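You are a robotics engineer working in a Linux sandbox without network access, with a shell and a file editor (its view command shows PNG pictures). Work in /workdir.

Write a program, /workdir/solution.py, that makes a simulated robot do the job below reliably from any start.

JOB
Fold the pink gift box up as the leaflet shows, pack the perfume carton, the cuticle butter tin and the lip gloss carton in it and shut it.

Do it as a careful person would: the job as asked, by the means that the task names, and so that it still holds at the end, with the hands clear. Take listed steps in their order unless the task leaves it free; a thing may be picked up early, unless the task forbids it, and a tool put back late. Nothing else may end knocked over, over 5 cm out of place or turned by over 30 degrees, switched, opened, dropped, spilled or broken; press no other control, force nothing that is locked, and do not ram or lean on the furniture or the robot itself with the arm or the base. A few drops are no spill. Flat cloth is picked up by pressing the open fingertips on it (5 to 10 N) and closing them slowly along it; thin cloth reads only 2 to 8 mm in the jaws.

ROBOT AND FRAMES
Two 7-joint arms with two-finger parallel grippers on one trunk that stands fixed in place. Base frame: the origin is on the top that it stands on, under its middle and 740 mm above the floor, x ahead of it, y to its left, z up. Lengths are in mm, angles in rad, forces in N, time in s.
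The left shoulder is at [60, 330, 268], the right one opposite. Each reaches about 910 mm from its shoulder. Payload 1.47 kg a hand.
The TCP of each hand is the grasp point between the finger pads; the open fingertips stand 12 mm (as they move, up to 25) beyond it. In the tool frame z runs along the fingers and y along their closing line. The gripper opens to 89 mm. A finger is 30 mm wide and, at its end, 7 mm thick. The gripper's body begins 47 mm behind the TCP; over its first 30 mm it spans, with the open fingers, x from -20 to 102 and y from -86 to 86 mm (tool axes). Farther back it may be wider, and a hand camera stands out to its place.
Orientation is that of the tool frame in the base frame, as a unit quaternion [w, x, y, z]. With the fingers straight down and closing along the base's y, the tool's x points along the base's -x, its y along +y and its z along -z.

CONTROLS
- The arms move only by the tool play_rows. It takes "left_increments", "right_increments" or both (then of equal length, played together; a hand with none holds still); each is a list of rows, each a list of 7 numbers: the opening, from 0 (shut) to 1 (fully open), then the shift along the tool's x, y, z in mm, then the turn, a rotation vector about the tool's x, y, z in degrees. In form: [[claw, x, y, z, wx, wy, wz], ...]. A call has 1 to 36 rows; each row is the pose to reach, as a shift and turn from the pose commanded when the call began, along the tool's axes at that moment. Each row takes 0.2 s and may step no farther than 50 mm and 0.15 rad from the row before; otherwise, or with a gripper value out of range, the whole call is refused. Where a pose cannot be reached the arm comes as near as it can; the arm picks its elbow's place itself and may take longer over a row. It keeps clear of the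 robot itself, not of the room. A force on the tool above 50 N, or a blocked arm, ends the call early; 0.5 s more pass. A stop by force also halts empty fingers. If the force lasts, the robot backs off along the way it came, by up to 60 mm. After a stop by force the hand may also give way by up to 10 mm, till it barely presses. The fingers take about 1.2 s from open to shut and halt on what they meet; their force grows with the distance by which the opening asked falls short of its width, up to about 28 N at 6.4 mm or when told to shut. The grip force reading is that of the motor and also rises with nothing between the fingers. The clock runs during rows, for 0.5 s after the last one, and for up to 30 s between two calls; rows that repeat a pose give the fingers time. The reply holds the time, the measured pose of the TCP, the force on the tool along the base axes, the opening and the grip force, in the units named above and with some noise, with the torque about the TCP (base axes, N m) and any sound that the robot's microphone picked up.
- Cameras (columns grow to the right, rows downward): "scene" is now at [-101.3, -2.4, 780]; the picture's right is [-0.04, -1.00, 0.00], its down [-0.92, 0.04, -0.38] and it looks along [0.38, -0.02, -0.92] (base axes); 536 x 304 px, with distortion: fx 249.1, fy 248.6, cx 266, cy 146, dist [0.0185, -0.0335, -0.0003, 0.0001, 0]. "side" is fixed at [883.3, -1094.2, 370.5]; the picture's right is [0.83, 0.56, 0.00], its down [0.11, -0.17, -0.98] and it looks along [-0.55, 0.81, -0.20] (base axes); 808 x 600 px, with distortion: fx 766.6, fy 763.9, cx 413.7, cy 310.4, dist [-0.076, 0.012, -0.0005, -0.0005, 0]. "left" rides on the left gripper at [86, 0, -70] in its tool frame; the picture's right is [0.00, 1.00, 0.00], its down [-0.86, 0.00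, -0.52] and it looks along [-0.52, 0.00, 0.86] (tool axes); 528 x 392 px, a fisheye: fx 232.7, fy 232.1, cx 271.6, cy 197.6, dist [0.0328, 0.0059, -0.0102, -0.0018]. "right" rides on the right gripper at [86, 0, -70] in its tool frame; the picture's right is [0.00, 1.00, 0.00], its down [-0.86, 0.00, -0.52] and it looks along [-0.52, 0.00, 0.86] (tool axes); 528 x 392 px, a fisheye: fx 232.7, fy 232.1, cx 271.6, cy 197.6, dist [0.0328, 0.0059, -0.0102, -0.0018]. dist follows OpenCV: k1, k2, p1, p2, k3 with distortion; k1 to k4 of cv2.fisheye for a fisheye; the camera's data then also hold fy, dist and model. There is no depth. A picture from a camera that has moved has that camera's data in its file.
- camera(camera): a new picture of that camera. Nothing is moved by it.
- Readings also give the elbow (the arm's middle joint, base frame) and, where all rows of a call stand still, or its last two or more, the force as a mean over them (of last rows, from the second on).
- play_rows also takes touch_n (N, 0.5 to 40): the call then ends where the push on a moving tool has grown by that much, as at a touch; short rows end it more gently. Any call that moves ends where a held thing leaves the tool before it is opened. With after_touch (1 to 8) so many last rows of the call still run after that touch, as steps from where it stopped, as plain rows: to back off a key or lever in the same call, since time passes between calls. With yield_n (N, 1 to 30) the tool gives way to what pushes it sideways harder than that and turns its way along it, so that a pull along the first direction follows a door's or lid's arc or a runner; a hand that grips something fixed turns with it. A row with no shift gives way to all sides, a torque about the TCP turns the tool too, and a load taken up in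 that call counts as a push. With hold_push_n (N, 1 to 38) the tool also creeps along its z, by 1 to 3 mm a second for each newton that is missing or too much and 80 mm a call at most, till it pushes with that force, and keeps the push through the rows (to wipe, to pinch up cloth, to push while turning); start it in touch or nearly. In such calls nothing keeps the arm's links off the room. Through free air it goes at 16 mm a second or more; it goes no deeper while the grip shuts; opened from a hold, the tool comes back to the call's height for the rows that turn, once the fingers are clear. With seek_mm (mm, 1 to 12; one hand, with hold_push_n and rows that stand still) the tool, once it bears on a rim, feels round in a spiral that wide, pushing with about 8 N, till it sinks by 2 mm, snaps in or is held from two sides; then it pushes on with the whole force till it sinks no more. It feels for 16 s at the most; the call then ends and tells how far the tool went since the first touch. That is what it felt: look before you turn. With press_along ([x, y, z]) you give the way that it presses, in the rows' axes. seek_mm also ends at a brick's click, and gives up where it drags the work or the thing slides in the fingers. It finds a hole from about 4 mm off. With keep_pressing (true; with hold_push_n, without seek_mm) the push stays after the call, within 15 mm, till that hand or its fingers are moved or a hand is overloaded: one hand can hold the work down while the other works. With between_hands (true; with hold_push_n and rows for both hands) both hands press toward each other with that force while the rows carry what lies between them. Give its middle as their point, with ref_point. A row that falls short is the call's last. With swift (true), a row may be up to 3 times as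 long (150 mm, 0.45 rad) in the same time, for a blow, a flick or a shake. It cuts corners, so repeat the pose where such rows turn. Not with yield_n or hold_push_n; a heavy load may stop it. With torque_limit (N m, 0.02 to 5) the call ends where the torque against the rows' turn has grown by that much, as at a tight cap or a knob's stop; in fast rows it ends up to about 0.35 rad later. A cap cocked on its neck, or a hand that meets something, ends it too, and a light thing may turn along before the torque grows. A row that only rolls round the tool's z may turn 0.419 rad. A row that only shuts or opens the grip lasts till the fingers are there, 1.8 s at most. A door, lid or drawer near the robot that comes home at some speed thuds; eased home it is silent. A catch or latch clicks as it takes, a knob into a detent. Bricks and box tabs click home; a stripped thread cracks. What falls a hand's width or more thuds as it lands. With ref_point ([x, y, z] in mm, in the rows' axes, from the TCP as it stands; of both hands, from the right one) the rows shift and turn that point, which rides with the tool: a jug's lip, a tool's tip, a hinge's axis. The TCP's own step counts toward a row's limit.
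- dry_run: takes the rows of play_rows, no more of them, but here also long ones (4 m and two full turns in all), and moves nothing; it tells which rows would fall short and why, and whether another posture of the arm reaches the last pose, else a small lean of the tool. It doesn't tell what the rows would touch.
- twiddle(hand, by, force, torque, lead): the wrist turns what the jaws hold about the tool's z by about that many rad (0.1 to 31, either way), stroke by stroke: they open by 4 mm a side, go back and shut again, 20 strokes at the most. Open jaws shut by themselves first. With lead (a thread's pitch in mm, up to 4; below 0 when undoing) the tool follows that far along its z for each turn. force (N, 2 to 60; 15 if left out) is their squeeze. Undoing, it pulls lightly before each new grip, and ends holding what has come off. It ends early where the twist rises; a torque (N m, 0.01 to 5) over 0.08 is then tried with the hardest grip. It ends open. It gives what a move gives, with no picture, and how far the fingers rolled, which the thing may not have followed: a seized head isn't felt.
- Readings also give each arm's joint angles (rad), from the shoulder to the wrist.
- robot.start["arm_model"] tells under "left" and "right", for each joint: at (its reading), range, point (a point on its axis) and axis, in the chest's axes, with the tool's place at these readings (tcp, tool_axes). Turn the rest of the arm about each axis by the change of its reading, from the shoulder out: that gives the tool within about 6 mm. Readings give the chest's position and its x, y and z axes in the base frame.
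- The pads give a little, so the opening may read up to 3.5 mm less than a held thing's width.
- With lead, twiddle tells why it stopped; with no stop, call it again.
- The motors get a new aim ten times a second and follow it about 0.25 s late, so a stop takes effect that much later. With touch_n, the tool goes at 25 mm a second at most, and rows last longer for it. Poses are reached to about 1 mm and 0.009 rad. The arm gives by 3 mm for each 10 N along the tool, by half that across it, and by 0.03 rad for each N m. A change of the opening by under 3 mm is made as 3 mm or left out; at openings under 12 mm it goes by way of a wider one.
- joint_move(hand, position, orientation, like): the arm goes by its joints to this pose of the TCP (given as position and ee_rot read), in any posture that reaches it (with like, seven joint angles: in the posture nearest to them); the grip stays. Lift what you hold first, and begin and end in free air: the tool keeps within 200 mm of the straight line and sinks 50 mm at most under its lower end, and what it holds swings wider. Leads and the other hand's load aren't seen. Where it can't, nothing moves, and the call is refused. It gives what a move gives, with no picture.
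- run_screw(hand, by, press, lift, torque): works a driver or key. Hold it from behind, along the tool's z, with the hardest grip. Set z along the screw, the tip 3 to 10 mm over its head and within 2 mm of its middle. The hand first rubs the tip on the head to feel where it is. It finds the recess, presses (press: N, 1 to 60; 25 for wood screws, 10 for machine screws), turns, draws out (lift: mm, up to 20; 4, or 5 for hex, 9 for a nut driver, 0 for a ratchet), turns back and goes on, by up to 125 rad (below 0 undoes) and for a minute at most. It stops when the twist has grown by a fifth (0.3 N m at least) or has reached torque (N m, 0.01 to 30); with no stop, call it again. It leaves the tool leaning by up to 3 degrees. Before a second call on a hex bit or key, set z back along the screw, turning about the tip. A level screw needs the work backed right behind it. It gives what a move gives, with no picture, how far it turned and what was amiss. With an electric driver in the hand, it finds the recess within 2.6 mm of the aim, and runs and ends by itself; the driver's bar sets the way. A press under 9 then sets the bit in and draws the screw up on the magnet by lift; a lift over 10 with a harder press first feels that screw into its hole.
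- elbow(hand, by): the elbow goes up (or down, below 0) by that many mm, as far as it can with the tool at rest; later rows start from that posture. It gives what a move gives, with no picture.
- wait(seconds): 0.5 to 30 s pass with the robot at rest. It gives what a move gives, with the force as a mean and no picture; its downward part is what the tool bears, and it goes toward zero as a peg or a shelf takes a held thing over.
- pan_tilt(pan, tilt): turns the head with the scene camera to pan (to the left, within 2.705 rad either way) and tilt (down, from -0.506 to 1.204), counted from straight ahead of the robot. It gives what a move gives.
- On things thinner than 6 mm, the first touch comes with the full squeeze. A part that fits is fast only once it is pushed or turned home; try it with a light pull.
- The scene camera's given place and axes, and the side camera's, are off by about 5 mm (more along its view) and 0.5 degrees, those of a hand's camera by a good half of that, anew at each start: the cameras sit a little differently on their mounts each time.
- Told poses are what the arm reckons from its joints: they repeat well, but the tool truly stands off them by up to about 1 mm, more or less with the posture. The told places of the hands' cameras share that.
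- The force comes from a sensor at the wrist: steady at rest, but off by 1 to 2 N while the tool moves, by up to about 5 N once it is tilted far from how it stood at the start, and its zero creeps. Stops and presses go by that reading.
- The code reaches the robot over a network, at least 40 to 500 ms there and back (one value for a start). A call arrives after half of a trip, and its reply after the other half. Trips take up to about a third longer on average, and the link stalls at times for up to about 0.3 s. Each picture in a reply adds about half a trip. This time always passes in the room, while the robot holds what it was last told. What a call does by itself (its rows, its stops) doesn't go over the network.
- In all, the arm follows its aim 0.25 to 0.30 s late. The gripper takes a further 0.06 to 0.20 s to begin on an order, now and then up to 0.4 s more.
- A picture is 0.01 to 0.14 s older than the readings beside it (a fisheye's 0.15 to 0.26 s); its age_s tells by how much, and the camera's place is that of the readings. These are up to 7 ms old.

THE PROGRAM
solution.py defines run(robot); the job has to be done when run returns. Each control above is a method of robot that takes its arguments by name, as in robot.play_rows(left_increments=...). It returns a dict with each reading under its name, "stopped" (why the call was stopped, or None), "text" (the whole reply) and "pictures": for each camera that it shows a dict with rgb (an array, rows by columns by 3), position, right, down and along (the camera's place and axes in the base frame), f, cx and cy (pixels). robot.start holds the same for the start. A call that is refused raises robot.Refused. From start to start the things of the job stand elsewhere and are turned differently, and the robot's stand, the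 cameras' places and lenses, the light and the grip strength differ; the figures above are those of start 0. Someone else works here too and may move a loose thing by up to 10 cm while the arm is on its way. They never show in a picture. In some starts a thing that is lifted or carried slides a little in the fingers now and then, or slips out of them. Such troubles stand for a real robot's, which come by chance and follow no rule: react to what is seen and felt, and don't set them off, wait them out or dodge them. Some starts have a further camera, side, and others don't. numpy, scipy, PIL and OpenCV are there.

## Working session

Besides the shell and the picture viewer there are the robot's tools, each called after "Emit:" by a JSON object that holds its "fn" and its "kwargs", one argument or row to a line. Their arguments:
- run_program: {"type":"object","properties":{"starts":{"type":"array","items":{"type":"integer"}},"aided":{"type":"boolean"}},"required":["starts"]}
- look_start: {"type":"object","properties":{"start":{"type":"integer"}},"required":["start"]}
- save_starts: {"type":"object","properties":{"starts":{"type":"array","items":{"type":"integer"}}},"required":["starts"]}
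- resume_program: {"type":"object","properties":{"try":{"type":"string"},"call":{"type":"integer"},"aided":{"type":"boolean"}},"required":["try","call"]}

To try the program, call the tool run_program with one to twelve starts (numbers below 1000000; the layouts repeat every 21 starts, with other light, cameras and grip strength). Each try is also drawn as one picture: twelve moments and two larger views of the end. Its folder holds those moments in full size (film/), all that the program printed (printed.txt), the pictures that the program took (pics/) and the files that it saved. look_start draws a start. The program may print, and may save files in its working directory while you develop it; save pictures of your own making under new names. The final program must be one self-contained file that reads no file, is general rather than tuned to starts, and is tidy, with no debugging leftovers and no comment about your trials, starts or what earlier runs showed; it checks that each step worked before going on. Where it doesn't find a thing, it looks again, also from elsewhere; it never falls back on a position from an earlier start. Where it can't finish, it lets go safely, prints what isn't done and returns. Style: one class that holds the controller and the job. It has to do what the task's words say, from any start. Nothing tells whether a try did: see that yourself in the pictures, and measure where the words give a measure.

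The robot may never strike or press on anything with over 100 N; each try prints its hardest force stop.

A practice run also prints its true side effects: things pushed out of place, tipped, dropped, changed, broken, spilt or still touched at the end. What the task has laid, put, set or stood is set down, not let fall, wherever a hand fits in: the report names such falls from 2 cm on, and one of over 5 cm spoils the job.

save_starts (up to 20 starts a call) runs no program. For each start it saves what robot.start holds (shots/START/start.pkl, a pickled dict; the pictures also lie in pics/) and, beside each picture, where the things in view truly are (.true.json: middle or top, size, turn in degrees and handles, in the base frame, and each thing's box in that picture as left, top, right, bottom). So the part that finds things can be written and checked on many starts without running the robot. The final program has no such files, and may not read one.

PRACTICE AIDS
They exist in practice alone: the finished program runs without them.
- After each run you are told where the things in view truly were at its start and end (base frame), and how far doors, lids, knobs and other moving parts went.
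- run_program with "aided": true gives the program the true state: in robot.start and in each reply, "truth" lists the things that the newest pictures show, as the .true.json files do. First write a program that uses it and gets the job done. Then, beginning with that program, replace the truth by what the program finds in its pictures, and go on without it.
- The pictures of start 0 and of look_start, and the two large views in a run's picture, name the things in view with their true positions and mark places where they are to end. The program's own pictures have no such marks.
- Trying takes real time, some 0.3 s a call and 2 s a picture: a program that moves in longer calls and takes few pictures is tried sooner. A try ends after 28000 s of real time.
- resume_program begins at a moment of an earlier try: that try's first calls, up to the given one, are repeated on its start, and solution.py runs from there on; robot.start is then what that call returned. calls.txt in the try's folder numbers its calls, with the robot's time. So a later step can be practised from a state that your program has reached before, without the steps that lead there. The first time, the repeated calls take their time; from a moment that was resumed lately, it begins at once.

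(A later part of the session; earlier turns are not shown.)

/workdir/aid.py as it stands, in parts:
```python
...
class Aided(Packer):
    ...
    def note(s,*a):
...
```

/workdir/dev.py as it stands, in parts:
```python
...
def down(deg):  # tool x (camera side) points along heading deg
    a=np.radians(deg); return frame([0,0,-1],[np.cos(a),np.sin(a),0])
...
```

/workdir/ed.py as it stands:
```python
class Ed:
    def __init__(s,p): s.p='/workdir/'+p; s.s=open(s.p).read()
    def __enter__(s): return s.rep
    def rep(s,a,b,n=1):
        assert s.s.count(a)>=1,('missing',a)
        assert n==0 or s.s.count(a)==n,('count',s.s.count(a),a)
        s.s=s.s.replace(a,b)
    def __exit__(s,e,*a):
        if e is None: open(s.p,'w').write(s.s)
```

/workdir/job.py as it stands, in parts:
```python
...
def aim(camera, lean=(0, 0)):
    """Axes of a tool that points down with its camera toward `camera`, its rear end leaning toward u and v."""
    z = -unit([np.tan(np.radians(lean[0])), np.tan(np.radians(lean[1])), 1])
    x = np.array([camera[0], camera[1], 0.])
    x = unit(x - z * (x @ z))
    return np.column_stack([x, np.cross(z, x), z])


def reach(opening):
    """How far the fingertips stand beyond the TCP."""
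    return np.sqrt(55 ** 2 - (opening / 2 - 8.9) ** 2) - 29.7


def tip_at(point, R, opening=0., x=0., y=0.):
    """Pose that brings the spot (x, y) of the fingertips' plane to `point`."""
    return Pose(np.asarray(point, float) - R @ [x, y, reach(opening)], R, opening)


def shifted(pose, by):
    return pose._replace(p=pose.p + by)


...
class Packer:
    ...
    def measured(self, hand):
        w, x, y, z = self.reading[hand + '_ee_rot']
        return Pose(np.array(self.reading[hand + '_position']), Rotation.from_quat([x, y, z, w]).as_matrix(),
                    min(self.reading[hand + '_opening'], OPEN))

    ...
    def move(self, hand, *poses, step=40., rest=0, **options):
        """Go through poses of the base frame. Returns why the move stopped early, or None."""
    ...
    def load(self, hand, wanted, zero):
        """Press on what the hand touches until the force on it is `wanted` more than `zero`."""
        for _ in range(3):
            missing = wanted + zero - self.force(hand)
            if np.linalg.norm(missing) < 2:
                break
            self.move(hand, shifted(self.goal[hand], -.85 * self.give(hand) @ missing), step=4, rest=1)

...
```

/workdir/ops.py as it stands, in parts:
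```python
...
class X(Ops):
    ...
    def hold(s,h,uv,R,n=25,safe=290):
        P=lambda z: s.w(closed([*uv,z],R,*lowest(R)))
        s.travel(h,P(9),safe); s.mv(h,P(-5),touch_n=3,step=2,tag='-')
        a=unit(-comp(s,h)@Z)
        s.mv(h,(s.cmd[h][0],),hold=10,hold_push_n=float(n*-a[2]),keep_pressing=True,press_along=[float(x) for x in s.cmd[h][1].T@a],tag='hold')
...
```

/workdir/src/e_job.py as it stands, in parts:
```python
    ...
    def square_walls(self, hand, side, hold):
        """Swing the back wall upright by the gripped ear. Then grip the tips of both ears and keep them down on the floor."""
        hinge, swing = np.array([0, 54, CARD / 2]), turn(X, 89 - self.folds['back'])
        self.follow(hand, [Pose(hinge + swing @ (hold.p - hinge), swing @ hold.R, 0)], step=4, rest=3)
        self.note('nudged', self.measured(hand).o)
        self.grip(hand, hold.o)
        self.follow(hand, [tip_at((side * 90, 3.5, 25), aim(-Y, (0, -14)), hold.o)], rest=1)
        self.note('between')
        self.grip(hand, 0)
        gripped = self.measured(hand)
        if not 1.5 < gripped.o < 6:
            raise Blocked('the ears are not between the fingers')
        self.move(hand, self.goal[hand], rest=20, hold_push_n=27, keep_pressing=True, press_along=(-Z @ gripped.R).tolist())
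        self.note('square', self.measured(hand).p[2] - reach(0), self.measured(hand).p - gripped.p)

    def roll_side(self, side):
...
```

```bash
cd /workdir; cat src/c_plan.py
```

```text
    # ---- Planning

    @staticmethod
    def posture(hand, pose):
        """Balls (x, y, z, radius) round an arm with its elbow up, the wrist's roll, and how strained it is."""
        p, R, shoulder = pose.p, pose.R, SHOULDER[hand]
        along = R[..., 2]
        hub = p - along * WRIST_BACK
        level = unit(np.cross(along, np.cross(Z, hub - shoulder)))
        aside = level
        for _ in range(8):
            wrist = hub - aside * WRIST_ASIDE
            distance = np.linalg.norm(wrist - shoulder, axis=-1, keepdims=True)
            line = (wrist - shoulder) / distance
            left = unit(np.cross(Z, line))
            ahead = np.clip((distance ** 2 + UPPER_ARM ** 2 - FOREARM ** 2) / (2 * distance), -UPPER_ARM, UPPER_ARM)
            elbow = shoulder + line * ahead + np.cross(line, left) * np.sqrt(UPPER_ARM ** 2 - ahead ** 2)
            fore = unit(wrist - elbow)
            bend = fore - along * dot(fore, along)[..., None]
            aside = unit(aside + unit(bend + .12 * level) * np.sign(dot(bend, level) + .12)[..., None])
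        pivot, upper = np.cross(aside, along), unit(elbow - shoulder)
        roll = np.degrees(np.arctan2(dot(np.cross(aside, R[..., 0]), -along), dot(aside, R[..., 0])))
        distance = distance[..., 0]
        strain = (shortfall(-distance, -600, 25) + shortfall(distance, 190, 20) + shortfall(-abs(roll), -140, 12)
                  + shortfall(dot(pivot, left), .6, .25) + shortfall(dot(bend, level), .3, .25)
                  + shortfall(np.linalg.norm((wrist - shoulder)[..., :2], axis=-1), 150, 25)
                  + shortfall(-abs(heading(line)), -135, 15))
        half = pose.o / 2
        tool = [(0, s * y, z, r) for s in (1, -1) for y, z, r in
                ((half + 4, 10, 16), (half + 6, -16, 19), (28 + .7 * half, -52, 25), (17, -82, 38), (17, -125, 40))]
        tool = np.array(tool + [(-42, 0, -101, 26), (92, 0, -82, 26), (55, 0, -125, 18),
                                (0, 0, -170, 44), (0, 0, -212, 45), (0, 0, -250, 45)], float)
        outside, inside = np.sign(shoulder[1]) * left, -np.sign(shoulder[1]) * pivot
        forward = dot(elbow - shoulder, np.cross(left, Z))[..., None] - 52
        sway = np.maximum(.15 * forward, -.35 * forward)  # The elbow may be off its plane by so much.
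        links = [(wrist, 46), ((wrist + hub) / 2, 44), (wrist + 60 * inside, 42), (wrist - 70 * fore + 55 * inside, 40)]
        links += [(elbow + fore * d, 48) for d in (80, 145, 210, 280)]
        links += [(elbow, 65), (elbow + (80 + sway) * outside, 45), (elbow + (65 + sway) * outside + 70 * fore, 45)]
        links += [(shoulder + upper * d, 55) for d in (110, 175, 240)]
        links += [(shoulder - 80 * outside, 50), (shoulder - 65 * outside + 80 * upper, 46)]
        links += [(0 * p + shoulder - Z * d, 58) for d in (0, 70, 140, 210)]
        centres = np.concatenate([p[..., None, :] + tool[:, :3] @ np.swapaxes(R, -1, -2),
                                  np.stack([centre for centre, _ in links], -2)], -2)
        radii = np.r_[tool[:, 3], [radius for _, radius in links]]
        return np.concatenate([centres, np.broadcast_to(radii[:, None], centres.shape[:-1] + (1,))], -1), roll, strain

    @staticmethod
    def gap(a, b):
        """Least distance between two sets of balls."""
        ca, cb = a[..., :3], b[..., :3]
        squared = dot(ca, ca)[..., None] + dot(cb, cb)[..., None, :] - 2 * ca @ np.swapaxes(cb, -1, -2)
        return (np.sqrt(np.maximum(squared, 0)) - a[..., 3:] - b[..., None, :, 3]).min((-1, -2))

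    @staticmethod
    def local(points, place):
        """Points of the base frame in the frame of a thing at (x, y, yaw)."""
        return (points - [place[0], place[1], 0]) @ turn(Z, place[2])

    def margins(self, points):
        """How far points are from the table's front edge, and from its other edges, where walls may stand."""
        q, (length, depth) = self.local(points, self.table), TABLE
        return q[..., 1] + depth / 2, np.minimum(length / 2 - abs(q[..., 0]), depth / 2 - q[..., 1])

    def off_leaflet(self, points):
        width, depth, height = LEAFLET
        q = self.local(points, self.leaflet)
        slope = unit([0, depth, height])
        up = np.clip(q @ slope, 0, np.hypot(depth, height))
        nearest = np.clip(q[..., :1], -width / 2, width / 2) * X + up[..., None] * slope
        under = (q @ np.cross(X, slope) < 0) & (q[..., 1] < depth + 60)
        return np.where(under, abs(q[..., 0]) - width / 2, np.linalg.norm(q - nearest, axis=-1))

    def off_tray(self, points):
        beyond = abs(self.local(points, self.tray)) - [TRAY[0] / 2, TRAY[1] / 2, 24]
        return np.linalg.norm(np.maximum(beyond, 0), axis=-1) + np.minimum(beyond[..., :2].max(-1), 0) * (
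            beyond[..., 2] < 0)

    def off_walls(self, balls):
        return (self.margins(balls[..., :-4, :3])[1] - balls[..., :-4, 3]).min(-1) - self.caution

    def arm_cost(self, hand, pose, tray=True, slack=0):
        """Cost of the strain on an arm and of its nearness to the room, and the balls round it.

        `slack` excuses so much nearness to the walls.
        """
        balls, _, strain = self.posture(hand, pose)
        centres, radii, room = balls[..., :-4, :3], balls[..., :-4, 3], self.off_walls(balls) + slack
        cost = (strain + shortfall(room, 55, 45) + shortfall(room, 14, 3)
                + risk((self.off_leaflet(centres) - radii)[..., :-3].min(-1) - self.caution, 30)
                + risk(self.gap(balls[..., :-4, :], POST), 25)
                + risk(self.gap(balls[..., :16, :], balls[..., -7:, :]), 25)
                + risk(self.gap(balls[..., :20, :], COLUMN[OTHER[hand]]), 30) + shortfall(pose.p[..., 0], 120, 110))
        if tray and self.tray is not None:
            cost = cost + shortfall((self.off_tray(centres) - radii).min(-1), 15, 8)
        return cost, balls

    def box_cost(self, points, places):
        """Cost of having the box, with these points, at these places."""
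        world, feet = spread(points, places), np.vstack([grid((-75, 75), (-40, 40)), points.mean(0) + Y * 20])
        standing = world[..., points[:, 2] > 8, :]
        cost = (shortfall(np.minimum(*self.margins(spread(feet, places))).min(-1), 22, 8)
                + shortfall(self.margins(world)[1].min(-1), 15, 10)
                + shortfall(self.off_leaflet(world).min(-1), 25, 12))
        if self.tray is not None:
            cost = cost + shortfall(self.off_tray(world).min(-1), 22, 10)
        if standing.size:
            balls = np.concatenate([standing, 0 * standing[..., :1]], -1)
            cost = cost + shortfall(self.gap(balls, np.vstack([POST[:7], COLUMN['left'][:3], COLUMN['right'][:3]])), 15, 15)
        return cost

    def card(self, radius, places=None):
        """Balls along all edges and creases of the box, where it is or at some other places."""
        if places is None:
            points = rim(BLANK, box_frames(self.box_state()))[::2]
        else:
            points = spread(box_points(self.folds), places).reshape(-1, 3)
        return np.c_[points, np.full(len(points), radius)]

    @staticmethod
    def stack(poses):
        return Pose(np.array([pose.p for pose in poses]), np.array([pose.R for pose in poses]),
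                    max(pose.o for pose in poses))

    def route(self, hand, target, other=None):
        """The safest of some ways that rise, swing round the arm's own axis and come down, and its cost.

        `other` is the pose of the other hand, if that counts as being in the way.
        """
        start, shoulder = self.goal[hand], SHOULDER[hand]
        ends = []
        for pose in (start, target):
            axis = np.cross(-Z, pose.R[:, 2])
            tilt = unit(axis) * np.arctan2(np.linalg.norm(axis), -pose.R[2, 2])
            bearing = heading(pose.p - shoulder)
            roll = wrap(heading(Rotation.from_rotvec(-tilt).apply(pose.R[:, 0])) - bearing)
            ends.append(np.array([np.linalg.norm((pose.p - shoulder)[:2]), bearing, roll, *tilt]))
        joint = np.degrees(self.reading[hand + '_joint angles'][6]) * (1 if hand == 'left' else -1)
        ends[0][2] += 360 * round((joint - ends[0][2]) / 360)
        ends[1][2] += 360 * round((self.posture(hand, target)[1] - ends[1][2]) / 360)
        card = self.card(30 if self.picked else 5)
        other = other and self.posture(OTHER[hand], other)[0]
        spare = [self.off_walls(self.posture(hand, pose)[0]) for pose in (start, target)]
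        best = (None, np.inf)
        for height, radius in itertools.product((0, 140, 220, 290, 360), (None, 220, 300, 420)):
            low, high = max(start.p[2], height), max(target.p[2], height)
            swing = []
            for part in np.linspace(0, 1, 11):
                out, bearing, roll, *tilt = ends[0] + (ends[1] - ends[0]) * part
                out += (radius - out) * min(1, 4 * part, 4 - 4 * part) if radius else 0
                swing.append(Pose(shoulder * [1, 1, 0] + [out * cos(bearing), out * sin(bearing), low + (high - low) * part],
                                  Rotation.from_rotvec(tilt).as_matrix() @ aim((cos(bearing + roll), sin(bearing + roll))),
                                  target.o if part or hand in self.busy else start.o))
            way = [start, swing[0]._replace(p=(start.p + swing[0].p) / 2), *swing,
                   target._replace(p=(target.p + swing[-1].p) / 2), target]
            poses = self.stack(way)
            allowed = np.minimum(*(room + .08 * np.linalg.norm(poses.p - end.p, axis=1) for room, end in zip(spare, (start, target))))
            cost, balls = self.arm_cost(hand, poses, slack=np.maximum(14 - allowed, 0))
            cost[3:-3] += shortfall((balls[3:-3, :16, 2] - balls[3:-3, :16, 3]).min(-1), 45, 10)
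            cost[3:-3] += shortfall(self.gap(balls[3:-3, :-4], card), 25, 10)
            if self.picked:
                cost += shortfall(self.margins(poses.p)[0], 50, 40)
            if other is not None:
                cost = cost + risk(self.gap(balls, other) - 20, 25)
            cost = np.maximum(cost - np.maximum(*(cost[k] * np.linspace(1 + k, -k, len(cost)) for k in (0, -1))), 0)
            cost = cost.max() + cost.mean() + height / 4000 + .05 * bool(radius)
            if cost < best[1]:
                best = (way[1:], cost)
        return best

    def stand_aside(self, hand, other, shun=None):
        """Park a hand where it is clear of the room, of the box, of some other balls and of a spot to `shun`."""
        spots = [Pose(SHOULDER[hand] * [1, 1, 0] + [out * cos(bearing), out * sin(bearing), z],
                      aim((cos(bearing), sin(bearing))), self.goal[hand].o)
                 for bearing in range(-105, 106, 15) for out in (280, 350, 420, 490, 560) for z in (220, 290, 360, 430)]
        spots.append(self.goal[hand])
        cost, balls = self.arm_cost(hand, self.stack(spots))
        cost[-1] = 0
        gaps = np.array([(self.gap(arm, other), self.gap(arm, card)) for card in [self.card(0)] for arm in balls])
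        cost = (2 * cost + shortfall(gaps, (90, 110), (35, 60)).sum(1)
                + np.linalg.norm(self.stack(spots).p - self.goal[hand].p, axis=-1) / 2000)
        if shun is not None:
            cost = cost + shortfall(np.linalg.norm(self.stack(spots).p - shun, axis=-1), 250, 100)
        routes = [(*self.route(hand, spots[k], self.measured(OTHER[hand])), cost[k]) for k in np.argsort(cost[:-1])[:6]]
        route, danger, there = min(routes, key=lambda route: route[1] + route[2])
        if danger < 6 and danger + there + .3 < cost[-1]:
            self.fly(hand, route, danger)

    def rate(self, ways, shapes, places, limit=np.inf):
        """Cost of a step with the box at each of these places, up to a limit, and the way and hand that work best.

        A way has the poses of the hand that works and of the one that holds (or None), in the box frame. `shapes`
        are crease angles that the box goes through.
        """
        if len(places) > 4000:
            parts = [self.rate(ways, shapes, part, limit) for part in np.array_split(places, 2)]
            return np.r_[parts[0][0], parts[1][0]], parts[0][1] + parts[1][1]
        base = self.box_cost(np.vstack([box_points({**self.folds, **shape}) for shape in ({}, *shapes)]), places)
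        base += 3 * nearness(places, self.shunned, 45, 20)
        options = list(itertools.product(ways, HANDS))
        costs, choices = np.full(len(places), float(limit)), np.zeros(len(places), int)
        for number, (way, hand) in enumerate(options):
            cost, work = base + way.get('extra', {}).get(hand, 0), way['work']
            jobs = [(OTHER[hand], pose) for pose in (backed(way['hold'], 75), way['hold'])] if way.get('hold') else []
            jobs += [(hand, work[k]) for k in sorted(set(np.linspace(0, len(work) - 1, 6).round().astype(int)))]
            jobs += [(hand, backed(work[0], 30)), (hand, backed(work[-1], 60))]
            low = [tip for _, pose in jobs for tip in [pose.p + pose.R[:, 2] * reach(pose.o)] if tip[2] < 7]
            if low:
                cost += shortfall(np.minimum(*self.margins(spread(np.array(low), places))).min(-1), 15, 8)
            alive, worst, holder = np.arange(len(places)), np.zeros(len(places)), None
            for mover, pose in jobs:
                live = (cost + worst)[alive] < costs[alive]
                alive, holder = alive[live], None if holder is None else holder[live]
                extra, balls = self.arm_cost(mover, placed(pose, places[alive]))
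                if mover != hand:
                    holder = balls
                    cost[alive] += .6 * extra
                    continue
                if holder is not None:
                    extra += risk(np.minimum(self.gap(balls[:, 13:], holder), self.gap(balls, holder[:, 13:])) - 20, 20)
                worst[alive] = np.maximum(worst[alive], extra)
            alive = alive[(cost + worst)[alive] < costs[alive]]
            costs[alive], choices[alive] = (cost + worst)[alive], number
        return costs, [options[number] for number in choices]

    def stroke_cost(self, hand, poses):
        wound = abs(np.diff(self.posture(hand, poses)[1])).max() > 150
        return self.arm_cost(hand, poses)[0].max() + 50 * wound

    def dangers(self):
        """Cost of having the box, as it is now, at each of the planner's places."""
        points = box_points(self.folds)
        return np.minimum(np.hstack([self.box_cost(points, part) for part in np.array_split(PLACES, 12)]), CEILING)

    def wall_grips(self):
        """The grips on the front wall, each with its hand, and what they cost with the box at each of the planner's places."""
        grips = [(hand, tip_at((u, -54, 34), aim(camera), 34.)) for hand in HANDS for u in (-45, 45) for camera in (X, -X)]
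        costs = np.full((len(grips), len(PLACES)), 4 * CEILING, np.float32)
        for part in np.array_split(np.flatnonzero(np.minimum(*self.margins(PLACES * [1, 1, 0])) > 45), 12):
            for cost, (hand, grip) in zip(costs, grips):
                cost[part] = np.maximum(*(self.arm_cost(hand, placed(pose, PLACES[part]))[0] for pose in (grip, backed(grip, 50))))
        return grips, costs

    def carry_plan(self, ways, shapes):
        """Work out what a step costs from anywhere if the box is first slid along by its front wall, in one grip or several.

        Returns a function that gives the next slide, if the cost from there on is under a limit.
        """
        (grips, strains), dangers = self.wall_grips, self.dangers()
        arrived, free = np.full(len(PLACES), 2 * CEILING), (dangers < CEILING) & (strains.min(0) < CEILING)
        arrived[free] = self.rate(ways, shapes, PLACES[free], 2 * CEILING)[0]
        toll = np.pad(((strains + dangers) / 6 + 50 * ~free).reshape(-1, *LATTICE, 24), [(0, 0), (1, 1), (1, 1), (0, 0)], constant_values=50)
        arrived = np.pad(arrived.reshape(*LATTICE, 24), [(1, 1), (1, 1), (0, 0)], constant_values=50)
        steps = np.indices((3, 3, 3)).reshape(3, -1).T - 1
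        lengths = np.linalg.norm(steps * [.03, .03, .06], axis=1) + ~steps.any(1)
        ahead = arrived + 3 * toll
        for _ in range(70):
            stay = np.minimum(arrived, .8 + (ahead + 3 * toll).min(0)) + 3 * toll
            ahead = np.minimum(stay, toll + grey_erosion(ahead, structure=-lengths.reshape(1, 3, 3, 3), mode='wrap'))

        def next_slide(limit):
            cell = np.round((self.place - PLACES[0]) / STEPS).astype(int) + [1, 1, 0]
            cells = [cell + step for step in steps]
            options = [(ahead[(k, *cell % arrived.shape)] + self.stroke_cost(hand, placed(grip, np.array([self.place, near]))) / 2, k, n)
                       for k, (hand, grip) in enumerate(grips) for n, cell in enumerate(cells)
                       for near in [(cell - [1, 1, 0]) * STEPS + PLACES[0]]]
            cost, k, n = min(options)
            path = [cells[n]]
            while ahead[(k, *path[-1] % arrived.shape)] < stay[(k, *path[-1] % arrived.shape)] - 1e-4 and len(path) < 70:
                path.append(path[-1] + steps[np.argmin(ahead[(k, *((path[-1] + steps) % arrived.shape).T)] + lengths)])
            path = np.vstack([self.place, (np.array(path) - [1, 1, 0]) * STEPS + PLACES[0]])
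            path[1:-1] = (path[:-2] + path[1:-1] + path[2:]) / 3
            self.note('plan', 'carry', float(cost), path[-1])
            return functools.partial(self.carry, *grips[k], path) if cost < limit else None
        return next_slide

    def slide_plan(self, ways, shapes):
        """Work out what a step costs from anywhere if the flat blank is first dragged and twisted stroke by stroke.

        Returns a function that gives the next stroke, if the cost from there on is under a limit.
        """
        def read(table, places):
            table = table.reshape(*LATTICE, -1)
            at = (places - PLACES[0]) / STEPS
            return map_coordinates(np.dstack([table, table[..., :1]]), [at[..., 0], at[..., 1], at[..., 2] % table.shape[2]],
                                   order=1, cval=CEILING)

        def efforts(places, spots, shift, twist, danger):
            stops = np.array([slid(places, spots[0], shift * part, twist * part) for part in (0, 1 / 3, 2 / 3, 1)])
            hold = [read(table, spread(spots, stops[[0, -1]])).max(0).min(-1) for table in holds]
            return stops[-1], .15 + danger(stops[1:]).max(0) * .6 + np.minimum(*hold) / 2
        points, floor, holds, visited = box_points(self.folds), PLACES[PLACES[:, 2] == 0], [], []
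        for hand in HANDS:
            outward = turn(Z, heading(floor - SHOULDER[hand]) + np.array([[-50], [0], [50]])) @ aim(X)
            cost = self.arm_cost(hand, Pose(floor + 0 * outward[..., 0] + Z * 15, outward, OPEN))[0].mean(0)
            holds.append(np.minimum(cost + shortfall(np.minimum(*self.margins(floor)), 65, 15), CEILING))
        dangers = self.dangers()
        ahead, free = self.rate(ways, shapes, PLACES, 5)[0], dangers < CEILING
        ahead[ahead == 5] = CEILING
        strokes = [(DRAG_SPOTS, size * np.array([cos(a), sin(a), 0]), 0)
                   for size in (20, 55, 100) for a in np.arange(0, 360, 45 if size < 30 else 22.5)]
        strokes += [(spot[None], np.zeros(3), twist) for spot in TWIST_SPOTS for twist in (-45, -30, -15, 15, 30, 45)]
        links = [efforts(PLACES[free], *stroke, functools.partial(read, dangers)) for stroke in strokes]
        for ends, cost in links * 7:
            ahead[free] = np.minimum(ahead[free], cost + read(ahead, ends))
        strokes += [(DRAG_SPOTS, shift, 0) for shift in grid(*[np.arange(-35, 36, 10)] * 2)]
        strokes += [(spot[None], np.zeros(3), twist) for spot in TWIST_SPOTS for twist in (-37, -22, -8, 8, 22, 37)]

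        def next_stroke(limit):
            visited.append(self.place)
            ends, costs = map(np.array, zip(*(efforts(self.place, *stroke, functools.partial(self.box_cost, points))
                                              for stroke in strokes)))
            costs += np.minimum(read(ahead, ends), self.rate(ways, shapes, ends, CEILING)[0])
            costs += .4 * nearness(ends, visited, 22, 8)
            self.note('plan', 'slide', float(costs.min()), self.place)
            return functools.partial(self.drag, *strokes[costs.argmin()]) if costs.min() < limit else None
        return next_stroke
```

```bash
cd /workdir; python - <<'EOF'
from ed import Ed
with Ed('src/e_job.py') as rep:
    rep("""        self.move(hand, self.goal[hand], rest=20, hold_push_n=27, keep_pressing=True, press_along=(-Z @ gripped.R).tolist())
        self.note('square', self.measured(hand).p[2] - reach(0), self.measured(hand).p - gripped.p)
""","""        self.move(hand, self.goal[hand], rest=20, hold_push_n=24, press_along=(-Z @ gripped.R).tolist())
        self.note('floor', self.measured(hand).p[2] - reach(0), self.measured(hand).p - gripped.p)
        self.move(hand, shifted(self.measured(hand), Z * 1.5)._replace(o=0), step=3, rest=2)
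        self.note('square', self.measured(hand).p[2] - reach(0), self.measured(hand).p - gripped.p)
""")
    rep("Then grip the tips of both ears and keep them down on the floor.","Then grip the tips of both ears, seat them on the floor and ease off a little.")
EOF
python build.py
```

```text
(no output)
```

Emit:
{"fn": "resume_program", "kwargs": {
  "try": "072_start21",
  "call": 356,
  "aided": true
}}

```text
start 21: the program ran to its end; ended at 1099 s after 49 calls; force stops 0; side effects: none; picture: runs/075_start21/film.png
truly, at the start (base frame, mm): pink gift box middle [195.0, -210.0, 2.0], turned 90.0 degrees; perfume carton middle [242.0, 240.0, 13.0], turned -6.0 degrees; pink gift box inside top [191.0, -210.0, 3.0], turned 90.0 degrees; cuticle butter tin middle [234.0, 160.0, 13.0], turned -6.0 degrees; lip gloss carton middle [249.0, 309.0, 13.0], turned -6.0 degrees; pink gift box right front ear middle [279.0, -96.0, 2.0], turned to -0.0 degrees (shut 90.0, open 0.0); pink gift box front wall middle [281.0, -210.0, 2.0], turned to 0.0 degrees (shut 90.0, open 0.0); present tray middle [241.0, 230.0, 5.0], turned -6.0 degrees; pink gift box right outer wall middle [195.0, -85.0, 2.0], turned to -0.0 degrees (shut 90.0, open 0.0); pink gift box right wall top middle [194.0, -51.0, 2.0], turned to 0.0 degrees (shut 90.0, open 0.0); pink gift box left front ear middle [280.0, -324.0, 2.0], turned to -0.0 degrees (shut 90.0, open 0.0); pink gift box right inner wall middle [194.0, -16.0, 2.0], turned to 0.0 degrees (shut 90.0, open 0.0); pink gift box left outer wall middle [196.0, -335.0, 2.0], turned to -0.0 degrees (shut 90.0, open 0.0); pink gift box right back ear middle [111.0, -97.0, 2.0], turned to 0.0 degrees (shut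 90.0, open 0.0); pink gift box back wall middle [110.0, -211.0, 2.0], turned to -0.0 degrees (shut 90.0, open 0.0)
truly, at the end (base frame, mm): pink gift box middle [303.0, -202.0, 2.0], turned 90.0 degrees; perfume carton middle [242.0, 240.0, 13.0], turned -6.0 degrees; pink gift box inside top [299.0, -202.0, 3.0], turned 90.0 degrees; cuticle butter tin middle [234.0, 160.0, 13.0], turned -6.0 degrees; lip gloss carton middle [249.0, 309.0, 13.0], turned -6.0 degrees; pink gift box right front ear middle [338.0, -110.0, 34.0], turned to 84.2 degrees (shut 90.0, open 0.0); pink gift box left inner wall middle [303.0, -306.0, 70.0], turned to 69.9 degrees (shut 90.0, open 0.0); pink gift box right back ear middle [266.0, -108.0, 36.0], turned to 81.5 degrees (shut 90.0, open 0.0); pink gift box right lid wing middle [224.0, -96.0, 114.0], turned to 0.2 degrees (shut 90.0, open 0.0); pink gift box left lid wing middle [226.0, -307.0, 115.0], turned to 7.4 degrees (shut 90.0, open 0.0); pink gift box left wall top middle [303.0, -335.0, 54.0], turned to 34.6 degrees (shut 90.0, open 0.0); pink gift box right outer wall middle [304.0, -77.0, 2.0], turned to 0.5 degrees (shut 90.0, open 0.0); pink gift box left front ear middle [337.0, -296.0, 34.0], turned to 81.2 degrees (shut 90.0, open 0.0); pink gift box front wall middle [361.0, -202.0, 33.0], turned to 83.2 degrees (shut 90.0, open 0.0); pink gift box left outer wall middle [303.0, -315.0, 26.0], turned to 51.6 degrees (shut 90.0, open 0.0); pink gift box right wall top middle [304.0, -42.0, 2.0], turned to 1.1 degrees (shut 90.0, open 0.0)
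truly, parts that move: pink gift box right front ear turns from 90 (shut) to 0 (open) degrees: -0 at the start, -0 to 97.4 on the way, 84.2 at the end; pink gift box front wall turns from 90 (shut) to 0 (open) degrees: 0 at the start, 0 to 92.6 on the way, 83.2 at the end; pink gift box right outer wall turns from 90 (shut) to 0 (open) degrees: -0 at the start, -0 to 2 on the way, 0.5 at the end; pink gift box right wall top turns from 90 (shut) to 0 (open) degrees: 0 at the start, 0 to 1.2 on the way, 1.1 at the end; pink gift box left front ear turns from 90 (shut) to 0 (open) degrees: -0 at the start, -0 to 90.3 on the way, 81.2 at the end; pink gift box right inner wall turns from 90 (shut) to 0 (open) degrees: 0 at the start, 0 to 1.2 on the way, 1.2 at the end; pink gift box left outer wall turns from 90 (shut) to 0 (open) degrees: -0 at the start, -0 to 90.5 on the way, 51.6 at the end; pink gift box right back ear turns from 90 (shut) to 0 (open) degrees: 0 at the start, 0 to 97.7 on the way, 81.5 at the end
#371 key [-234.  -10.   27.] 46 | 0 1 27 [ 1. -1.  0.]
#372 key [-164.  -10.   33.] 46 | 1 6 38 [-0. -1. -0.]
#373 key [-169.  -10.   29.] 34 | 1 6 38 [ 0. -1. -0.]
#374 key [-173.  -10.   24.] 22 | 1 6 37 [ 0. -1.  0.]
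#375 key [-177.  -10.   21.] 12 | 1 6 37 [-0. -1. -0.]
#376 key [-175.  -10.   35.] 8 | 3 10 44 [-1. -2. -2.]
#377 key [-159.  -10.   63.] 8 | 28 8 36 [-4. -2. -0.]
#378 key [-133.  -10.   84.] 8 | 55 3 26 [-4. -1.  4.]
#380 key [-101.  -10.   93.] 9 | 73 2 23 [-2.  1.  4.]
#381 key [-151.  -10.   71.] 11 | 41 0 24 [ 0. -1.  0.]
#382 key [-177.  -10.  135.] 14 | 41 2 27 [ 0. -1.  0.]
#384 key [-150.  -10.   58.] 0 | 48 2 27 [-0. -2.  0.]
#385 key [-124.  -10.   76.] 0 | 68 3 29 [-1. -1.  0.]
#386 key [-91. -10.  81.] 0 | 90 7 33 [-3. -1.  1.]
#387 key [-87. -10.  76.] 0 | 90 13 41 [-5. -1.  3.]
```

```bash
cd /workdir; cut -c1-230 runs/075_start21/full.txt; tail -5 runs/075_start21/printed.txt
```

```text
#356 [0/0] 0.6 right [ 306.2 -199.3   89.6] None
#358 [7/1]  confirm left 0.87 109 err u-1.9 v-0.5 y-0.6 i-=28-5
#363 [20/1] square right [-0.8  0.2  0.   2.4  0.5  1.3 -1.1] [-0.698, 0.159, -0.063, 2.391, 0.445, 1.3, -1.091] | be+=90 fe+=84 i-=27 back=72 t-=1 front=83 | l[-1.  0.  0.] r[ 0. -1.  0.] [ 304. -198.   90.]
#365 [25/1] nudged 2.8 | back=88 | l[-1. -0.  1.] r[ 1. -1.  0.] [ 302. -201.   90.]
#367 [28/1] between | fe+=82 be+=82 back=81 | l[-1. -0. -0.] r[ 1. -1.  0.] [ 302. -201.   90.]
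#369 [37/1] floor 12.12486757270877 [  1.9  -1.3 -11.2] | fe+=91 be+=91 front=93 back=93 | l[ 6.  4. 24.] r[ 1. -1.  0.] [ 302. -202.   90.]
#370 [39/1] square 12.12486757270877 [  2.   -1.4 -11.2] |  | l[ 5.  4. 22.] r[ 0. -1.  0.] [ 302. -202.   90.]
#371 [42/1]* key [-234.  -10.   27.] 46 | 0 1 27 [ 1. -1.  0.]
#372 [46/1]* key [-164.  -10.   33.] 46 | 1 6 38 [-0. -1. -0.]
#373 [48/1]* key [-169.  -10.   29.] 34 | 1 6 38 [ 0. -1. -0.]
#374 [50/1]* key [-173.  -10.   24.] 22 | 1 6 37 [ 0. -1.  0.]
#375 [52/1]* key [-177.  -10.   21.] 12 | 1 6 37 [-0. -1. -0.]
#376 [55/1]* key [-175.  -10.   35.] 8 | 3 10 44 [-1. -2. -2.]
#377 [59/1]* key [-159.  -10.   63.] 8 | 28 8 36 [-4. -2. -0.]
#378 [63/1]* key [-133.  -10.   84.] 8 | 55 3 26 [-4. -1.  4.]
#379 [65/1]   ! stopped in row 3 (right hand): the held thing left the tool; the commanded pose is now the measured one
#380 [70/1]* key [-101.  -10.   93.] 9 | 73 2 23 [-2.  1.  4.]
#381 [74/1]   ! stopped in row 6 (right hand): the held thing left the tool; the commanded pose is now the measured one
#381 [74/1]* key [-151.  -10.   71.] 11 | 41 0 24 [ 0. -1.  0.]
#382 [78/1]* key [-177.  -10.  135.] 14 | 41 2 27 [ 0. -1.  0.]
#382 [78/1] caged | front=89 back=76 w-=7 | l[ 0. -0.  0.] r[ 0. -1.  0.] [ 301. -201.   89.]
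#384 [86/1]* key [-150.  -10.   58.] 0 | 48 2 27 [-0. -2.  0.]
#385 [89/1]* key [-124.  -10.   76.] 0 | 68 3 29 [-1. -1.  0.]
#386 [92/1]* key [-91. -10.  81.] 0 | 90 7 33 [-3. -1.  1.]
#387 [93/1]* key [-87. -10.  76.] 0 | 90 13 41 [-5. -1.  3.]
#387 [93/1] raised | i-=41 t-=13 o-=90 fe-=90 be-=90 | l[3. 1. 1.] r[-5. -1.  3.] [ 303. -200.   90.]
#388 [97/1] ridge [-85.1 -10.8  75.3] | fe+=92 t-=23 i-=50 be+=92 | l[3. 2. 2.] r[-1.  1. 13.] [ 303. -200.   89.]
#389 [100/1] ridge [-82.7 -11.   71.6] | t-=57 i-=38 o-=90 be-=92 | l[2. 1. 0.] r[-0.  0. 16.] [ 303. -200.   89.]
#390 [104/1] ridge [-80.5 -10.9  69.9] | t-=64 i-=41 o-=90 be-=97 | l[3. 0. 1.] r[-2.  1. 22.] [ 303. -200.   89.]
#391 [107/1] ridge [-79.3 -11.4  68.9] | t-=67 i-=45 be-=98 | l[ 2.  0. -0.] r[-4.  3. 24.] [ 303. -200.   89.]
#393 [125/1] off | fe+=91 be+=91 i-=28 t-=38 | l[-0. -0. -0.] r[ 0. -1.  0.] [ 302. -202.   89.]
#396 [151/1] rolled | i-=117 fe+=89 t-=54 be+=89 be-=90 | l[-3.  1. -0.] r[ 3. -2.  1.] [ 302. -204.   89.]
#397 [155/1] shut 9.6 | i-=123 fe+=91 t-=56 be+=91 | l[1. 1. 0.] r[-1. -2.  0.] [ 302. -202.   89.]
#397 [155/1] centred 9.6 [-89.7 -10.   12. ] |  | l[1. 1. 0.] r[-1. -2.  0.] [ 302. -202.   89.]
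#398 [161/1] open | i-=120 fe+=88 t-=47 be+=88 | l[-4.  1. -0.] r[ 6. -0.  6.] [ 302. -205.   90.]
#399 [164/1]   ! stopped in row 4 (right hand): the held thing left the tool; the commanded pose is now the measured one
#400 [168/1] above | fe+=89 i-=73 be+=89 t-=39 fe-=88 t+=1 o-=52 be-=80 front=92 | l[-1. -0. -0.] r[ 0. -0.  1.] [ 304. -202.   90.]
#402 [176/1] pressed | i-=81 t-=35 be-=82 | l[-2. -0. -0.] r[ 2.  4. 29.] [ 304. -202.   90.]
#382 key [-177.  -10.  135.] 14 | 41 2 27 [ 0. -1.  0.]
#384 key [-150.  -10.   58.] 0 | 48 2 27 [-0. -2.  0.]
#385 key [-124.  -10.   76.] 0 | 68 3 29 [-1. -1.  0.]
#386 key [-91. -10.  81.] 0 | 90 7 33 [-3. -1.  1.]
#387 key [-87. -10.  76.] 0 | 90 13 41 [-5. -1.  3.]
```

View /workdir/runs/075_start21/film.png

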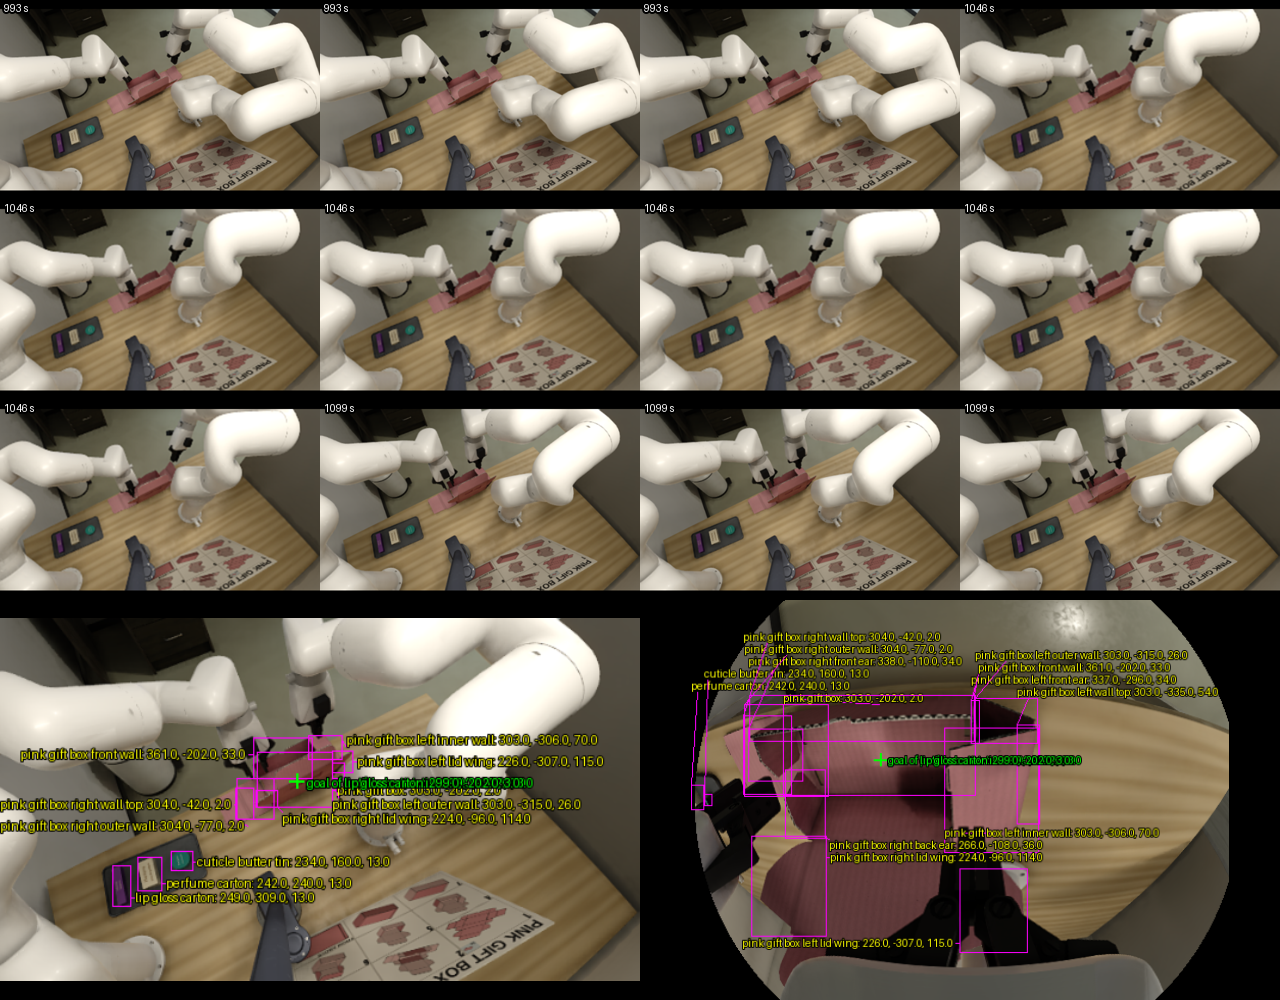

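```bash
cd /workdir; python - <<'EOF'
import pickle,numpy as np
for run in ('075_start21',):
    L=pickle.load(open(f'runs/{run}/log.pkl','rb'))
    for k,r in enumerate(L):
        if 'left_position' in r and 8<k<36: print(357+k,round(r['t'],1),r['left_position'],r['left_opening'],r['left_gripper_force'],r['left_wrist_force'],r['left_moment'],'|',r['right_opening'],r['right_gripper_force'],r['right_wrist_force'],(r['stopped'] or '')[:50])
print(L[12]['text'])
EOF
```

```text
366 1015.9 [295.1, -111.6, 47.7] 44.0 0.0 [-0.2, -0.7, -0.4] [0.05, 0.0, -0.03] | 46.0 0.0 [1.1, 0.6, 0.2] 
367 1017.0 [305.7, -112.1, 48.2] 44.0 0.1 [0.1, -0.6, -0.4] [0.04, 0.03, -0.03] | 46.0 0.1 [1.1, 0.5, 0.5] 
368 1019.0 [305.7, -111.9, 47.9] 3.2 25.2 [0.1, -0.6, -0.6] [0.02, 0.04, -0.02] | 46.0 0.1 [1.4, 0.6, 0.5] 
369 1023.9 [307.6, -113.2, 36.7] 3.2 24.7 [-4.1, 6.2, 24.5] [0.21, 0.31, -0.06] | 46.0 0.1 [1.4, 0.5, 0.4] 
370 1025.3 [307.7, -113.3, 36.7] 3.2 25.2 [-3.6, 4.8, 21.7] [0.19, 0.09, -0.04] | 46.0 0.1 [1.2, 0.4, 0.3] 
371 1027.0 [307.7, -113.4, 36.7] 3.2 25.2 [-3.2, 4.6, 21.7] [0.2, 0.28, -0.01] | 46.0 0.0 [1.4, 0.5, 0.4] 
372 1029.2 [307.8, -113.5, 36.6] 3.2 24.8 [-2.8, 3.7, 20.6] [0.2, 0.14, 0.02] | 46.4 0.8 [1.3, -0.4, -0.2] 
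373 1030.3 [307.8, -113.5, 36.6] 3.2 25.1 [-3.3, 4.2, 21.1] [0.18, 0.0, -0.02] | 34.4 0.2 [1.4, 0.3, -0.2] 
374 1031.5 [307.8, -113.6, 36.6] 3.2 24.9 [-3.4, 4.8, 22.5] [0.19, 0.37, -0.08] | 22.4 0.3 [0.9, 0.3, 0.1] 
375 1032.6 [307.9, -113.7, 36.6] 3.2 25.3 [-2.6, 3.3, 20.4] [0.2, 0.15, 0.03] | 11.6 0.2 [0.9, -0.1, -0.1] 
376 1034.0 [308.0, -113.6, 36.7] 3.2 24.8 [-4.0, 6.2, 22.0] [-0.13, 0.18, 0.02] | 7.6 1.0 [1.5, -0.9, -1.6] 
377 1036.1 [308.7, -114.6, 37.7] 3.2 25.1 [-2.8, 4.1, 23.1] [0.1, 0.29, 0.0] | 8.4 3.9 [1.5, -3.6, -0.2] 
378 1037.7 [308.6, -113.9, 35.2] 3.2 25.2 [-1.5, 3.2, 18.6] [0.13, 0.31, -0.05] | 7.6 3.0 [1.0, -3.7, 3.6] 
379 1039.0 [309.2, -111.1, 35.2] 3.2 25.4 [-1.5, 4.2, 1.9] [-0.15, -0.14, -0.01] | 6.8 1.9 [1.1, -4.4, 0.5] stopped in row 3 (right hand): the held thing left
380 1041.0 [309.5, -111.2, 36.4] 4.4 25.9 [-1.1, 4.4, 3.4] [-0.05, 0.24, 0.24] | 8.8 3.8 [-1.1, -2.5, 4.5] 
381 1043.4 [309.6, -112.4, 37.0] 3.2 25.3 [-0.6, 0.1, 0.7] [0.11, 0.0, -0.07] | 11.2 0.0 [1.1, 0.4, 0.2] stopped in row 6 (right hand): the held thing left
382 1045.5 [309.9, -112.4, 37.1] 3.2 25.0 [0.1, 0.1, 0.3] [0.08, 0.04, -0.04] | 13.6 0.0 [0.8, 0.4, 0.4] 
383 1047.5 [309.8, -112.5, 37.2] 3.2 25.4 [-0.1, 0.2, 0.4] [0.07, 0.05, -0.04] | 0.0 22.7 [1.3, 0.5, 0.0] 
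384 1049.7 [309.8, -112.4, 37.1] 3.2 25.5 [-0.1, 0.2, 0.2] [0.07, 0.04, -0.02] | 0.0 23.2 [1.6, -0.5, 0.2] 
385 1051.3 [309.6, -112.4, 37.2] 3.2 24.7 [-0.5, 0.5, 0.3] [0.02, 0.03, -0.06] | 0.0 23.2 [1.4, -0.7, 0.0] 
386 1052.8 [309.8, -111.9, 37.2] 3.2 24.7 [-0.4, 1.6, 0.4] [0.06, 0.08, -0.02] | 0.0 22.7 [0.9, -2.8, 1.1] 
387 1053.8 [309.9, -111.4, 36.9] 3.2 25.1 [-0.7, 2.6, 1.4] [0.18, 0.04, 0.01] | 0.0 22.8 [1.3, -4.7, 2.8] 
388 1055.5 [310.0, -111.5, 36.9] 3.2 25.4 [-1.8, 2.9, 1.9] [0.17, -0.15, -0.01] | 0.0 21.7 [-0.7, -0.9, 13.1] 
389 1057.1 [310.0, -111.6, 36.9] 3.2 25.3 [-0.6, 2.2, 0.1] [0.15, -0.26, 0.04] | 0.0 22.7 [-0.2, 0.0, 16.3] 
390 1058.8 [310.1, -111.7, 36.9] 3.2 25.6 [-0.1, 2.6, 0.8] [0.17, 0.06, 0.04] | 0.0 22.8 [-1.2, -1.6, 22.1] 
391 1060.4 [310.1, -111.7, 36.9] 3.2 25.1 [-0.1, 2.0, -0.3] [0.17, -0.26, 0.05] | 0.0 23.3 [-3.3, -4.5, 24.5] 
392 1067.1 [310.0, -111.6, 36.7] 3.2 25.0 [-0.4, 3.1, 1.6] [0.21, 0.15, 0.02] | 0.0 22.7 [-2.5, -3.2, 23.6] 
t: 1023.9
left_position: [307.6, -113.2, 36.7]
left_ee_rot: [0.0, 0.993, -0.002, -0.12]
left_wrist_force: [-4.1, 6.2, 24.5]
left_mean force: [-4.2, 4.39, 20.64]
left_moment: [0.21, 0.31, -0.06]
left_opening: 3.2
left_gripper_force: 24.7
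left_joint angles: [1.065, 0.496, -0.08, 1.946, 0.318, 0.86, 0.759]
left_elbow: [154.1, 169.9, 501.0]
right_position: [317.3, -449.1, 83.0]
right_ee_rot: [-0.374, 0.925, 0.022, -0.064]
right_wrist_force: [1.4, 0.5, 0.4]
right_mean force: [1.19, 0.52, 0.39]
right_moment: [-0.14, 0.06, 0.16]
right_opening: 46.0
right_gripper_force: 0.1
right_joint angles: [-0.696, 0.157, -0.066, 2.389, 0.443, 1.302, -1.091]
right_elbow: [132.9, -395.0, 548.9]
left joints allow a turn about the tool's z of: [4.712, -2.618]
chest position: [0.0, -0.1, 268.1]
chest axes: [[1.0, 0.0, 0.0002], [0.0, 1.0, -0.0001], [-0.0002, 0.0001, 1.0]]
head pan, tilt: [-0.532, 1.1]
```

```bash
cd /workdir; python - <<'EOF'
from ed import Ed
with Ed('src/e_job.py') as rep:
    rep("""        self.move(hand, self.goal[hand], rest=20, hold_push_n=24, press_along=(-Z @ gripped.R).tolist())
        self.note('floor', self.measured(hand).p[2] - reach(0), self.measured(hand).p - gripped.p)
        self.move(hand, shifted(self.measured(hand), Z * 1.5)._replace(o=0), step=3, rest=2)
""","""        self.move(hand, self.goal[hand], rest=16, hold_push_n=27, keep_pressing=True, press_along=(-Z @ gripped.R).tolist())
""")
    rep("Then grip the tips of both ears, seat them on the floor and ease off a little.","""Then grip the tips of both ears and press the box down.

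        The ears are gripped so high above the floor that both walls stand square once the fingertips reach it.
        """)
    rep("tip_at((side * 90, 3.5, 25), aim(-Y, (0, -14)), hold.o)","tip_at((side * 90, 2.5, 15), aim(-Y, (0, -14)), hold.o)")
EOF
python build.py
```

```text
(no output)
```

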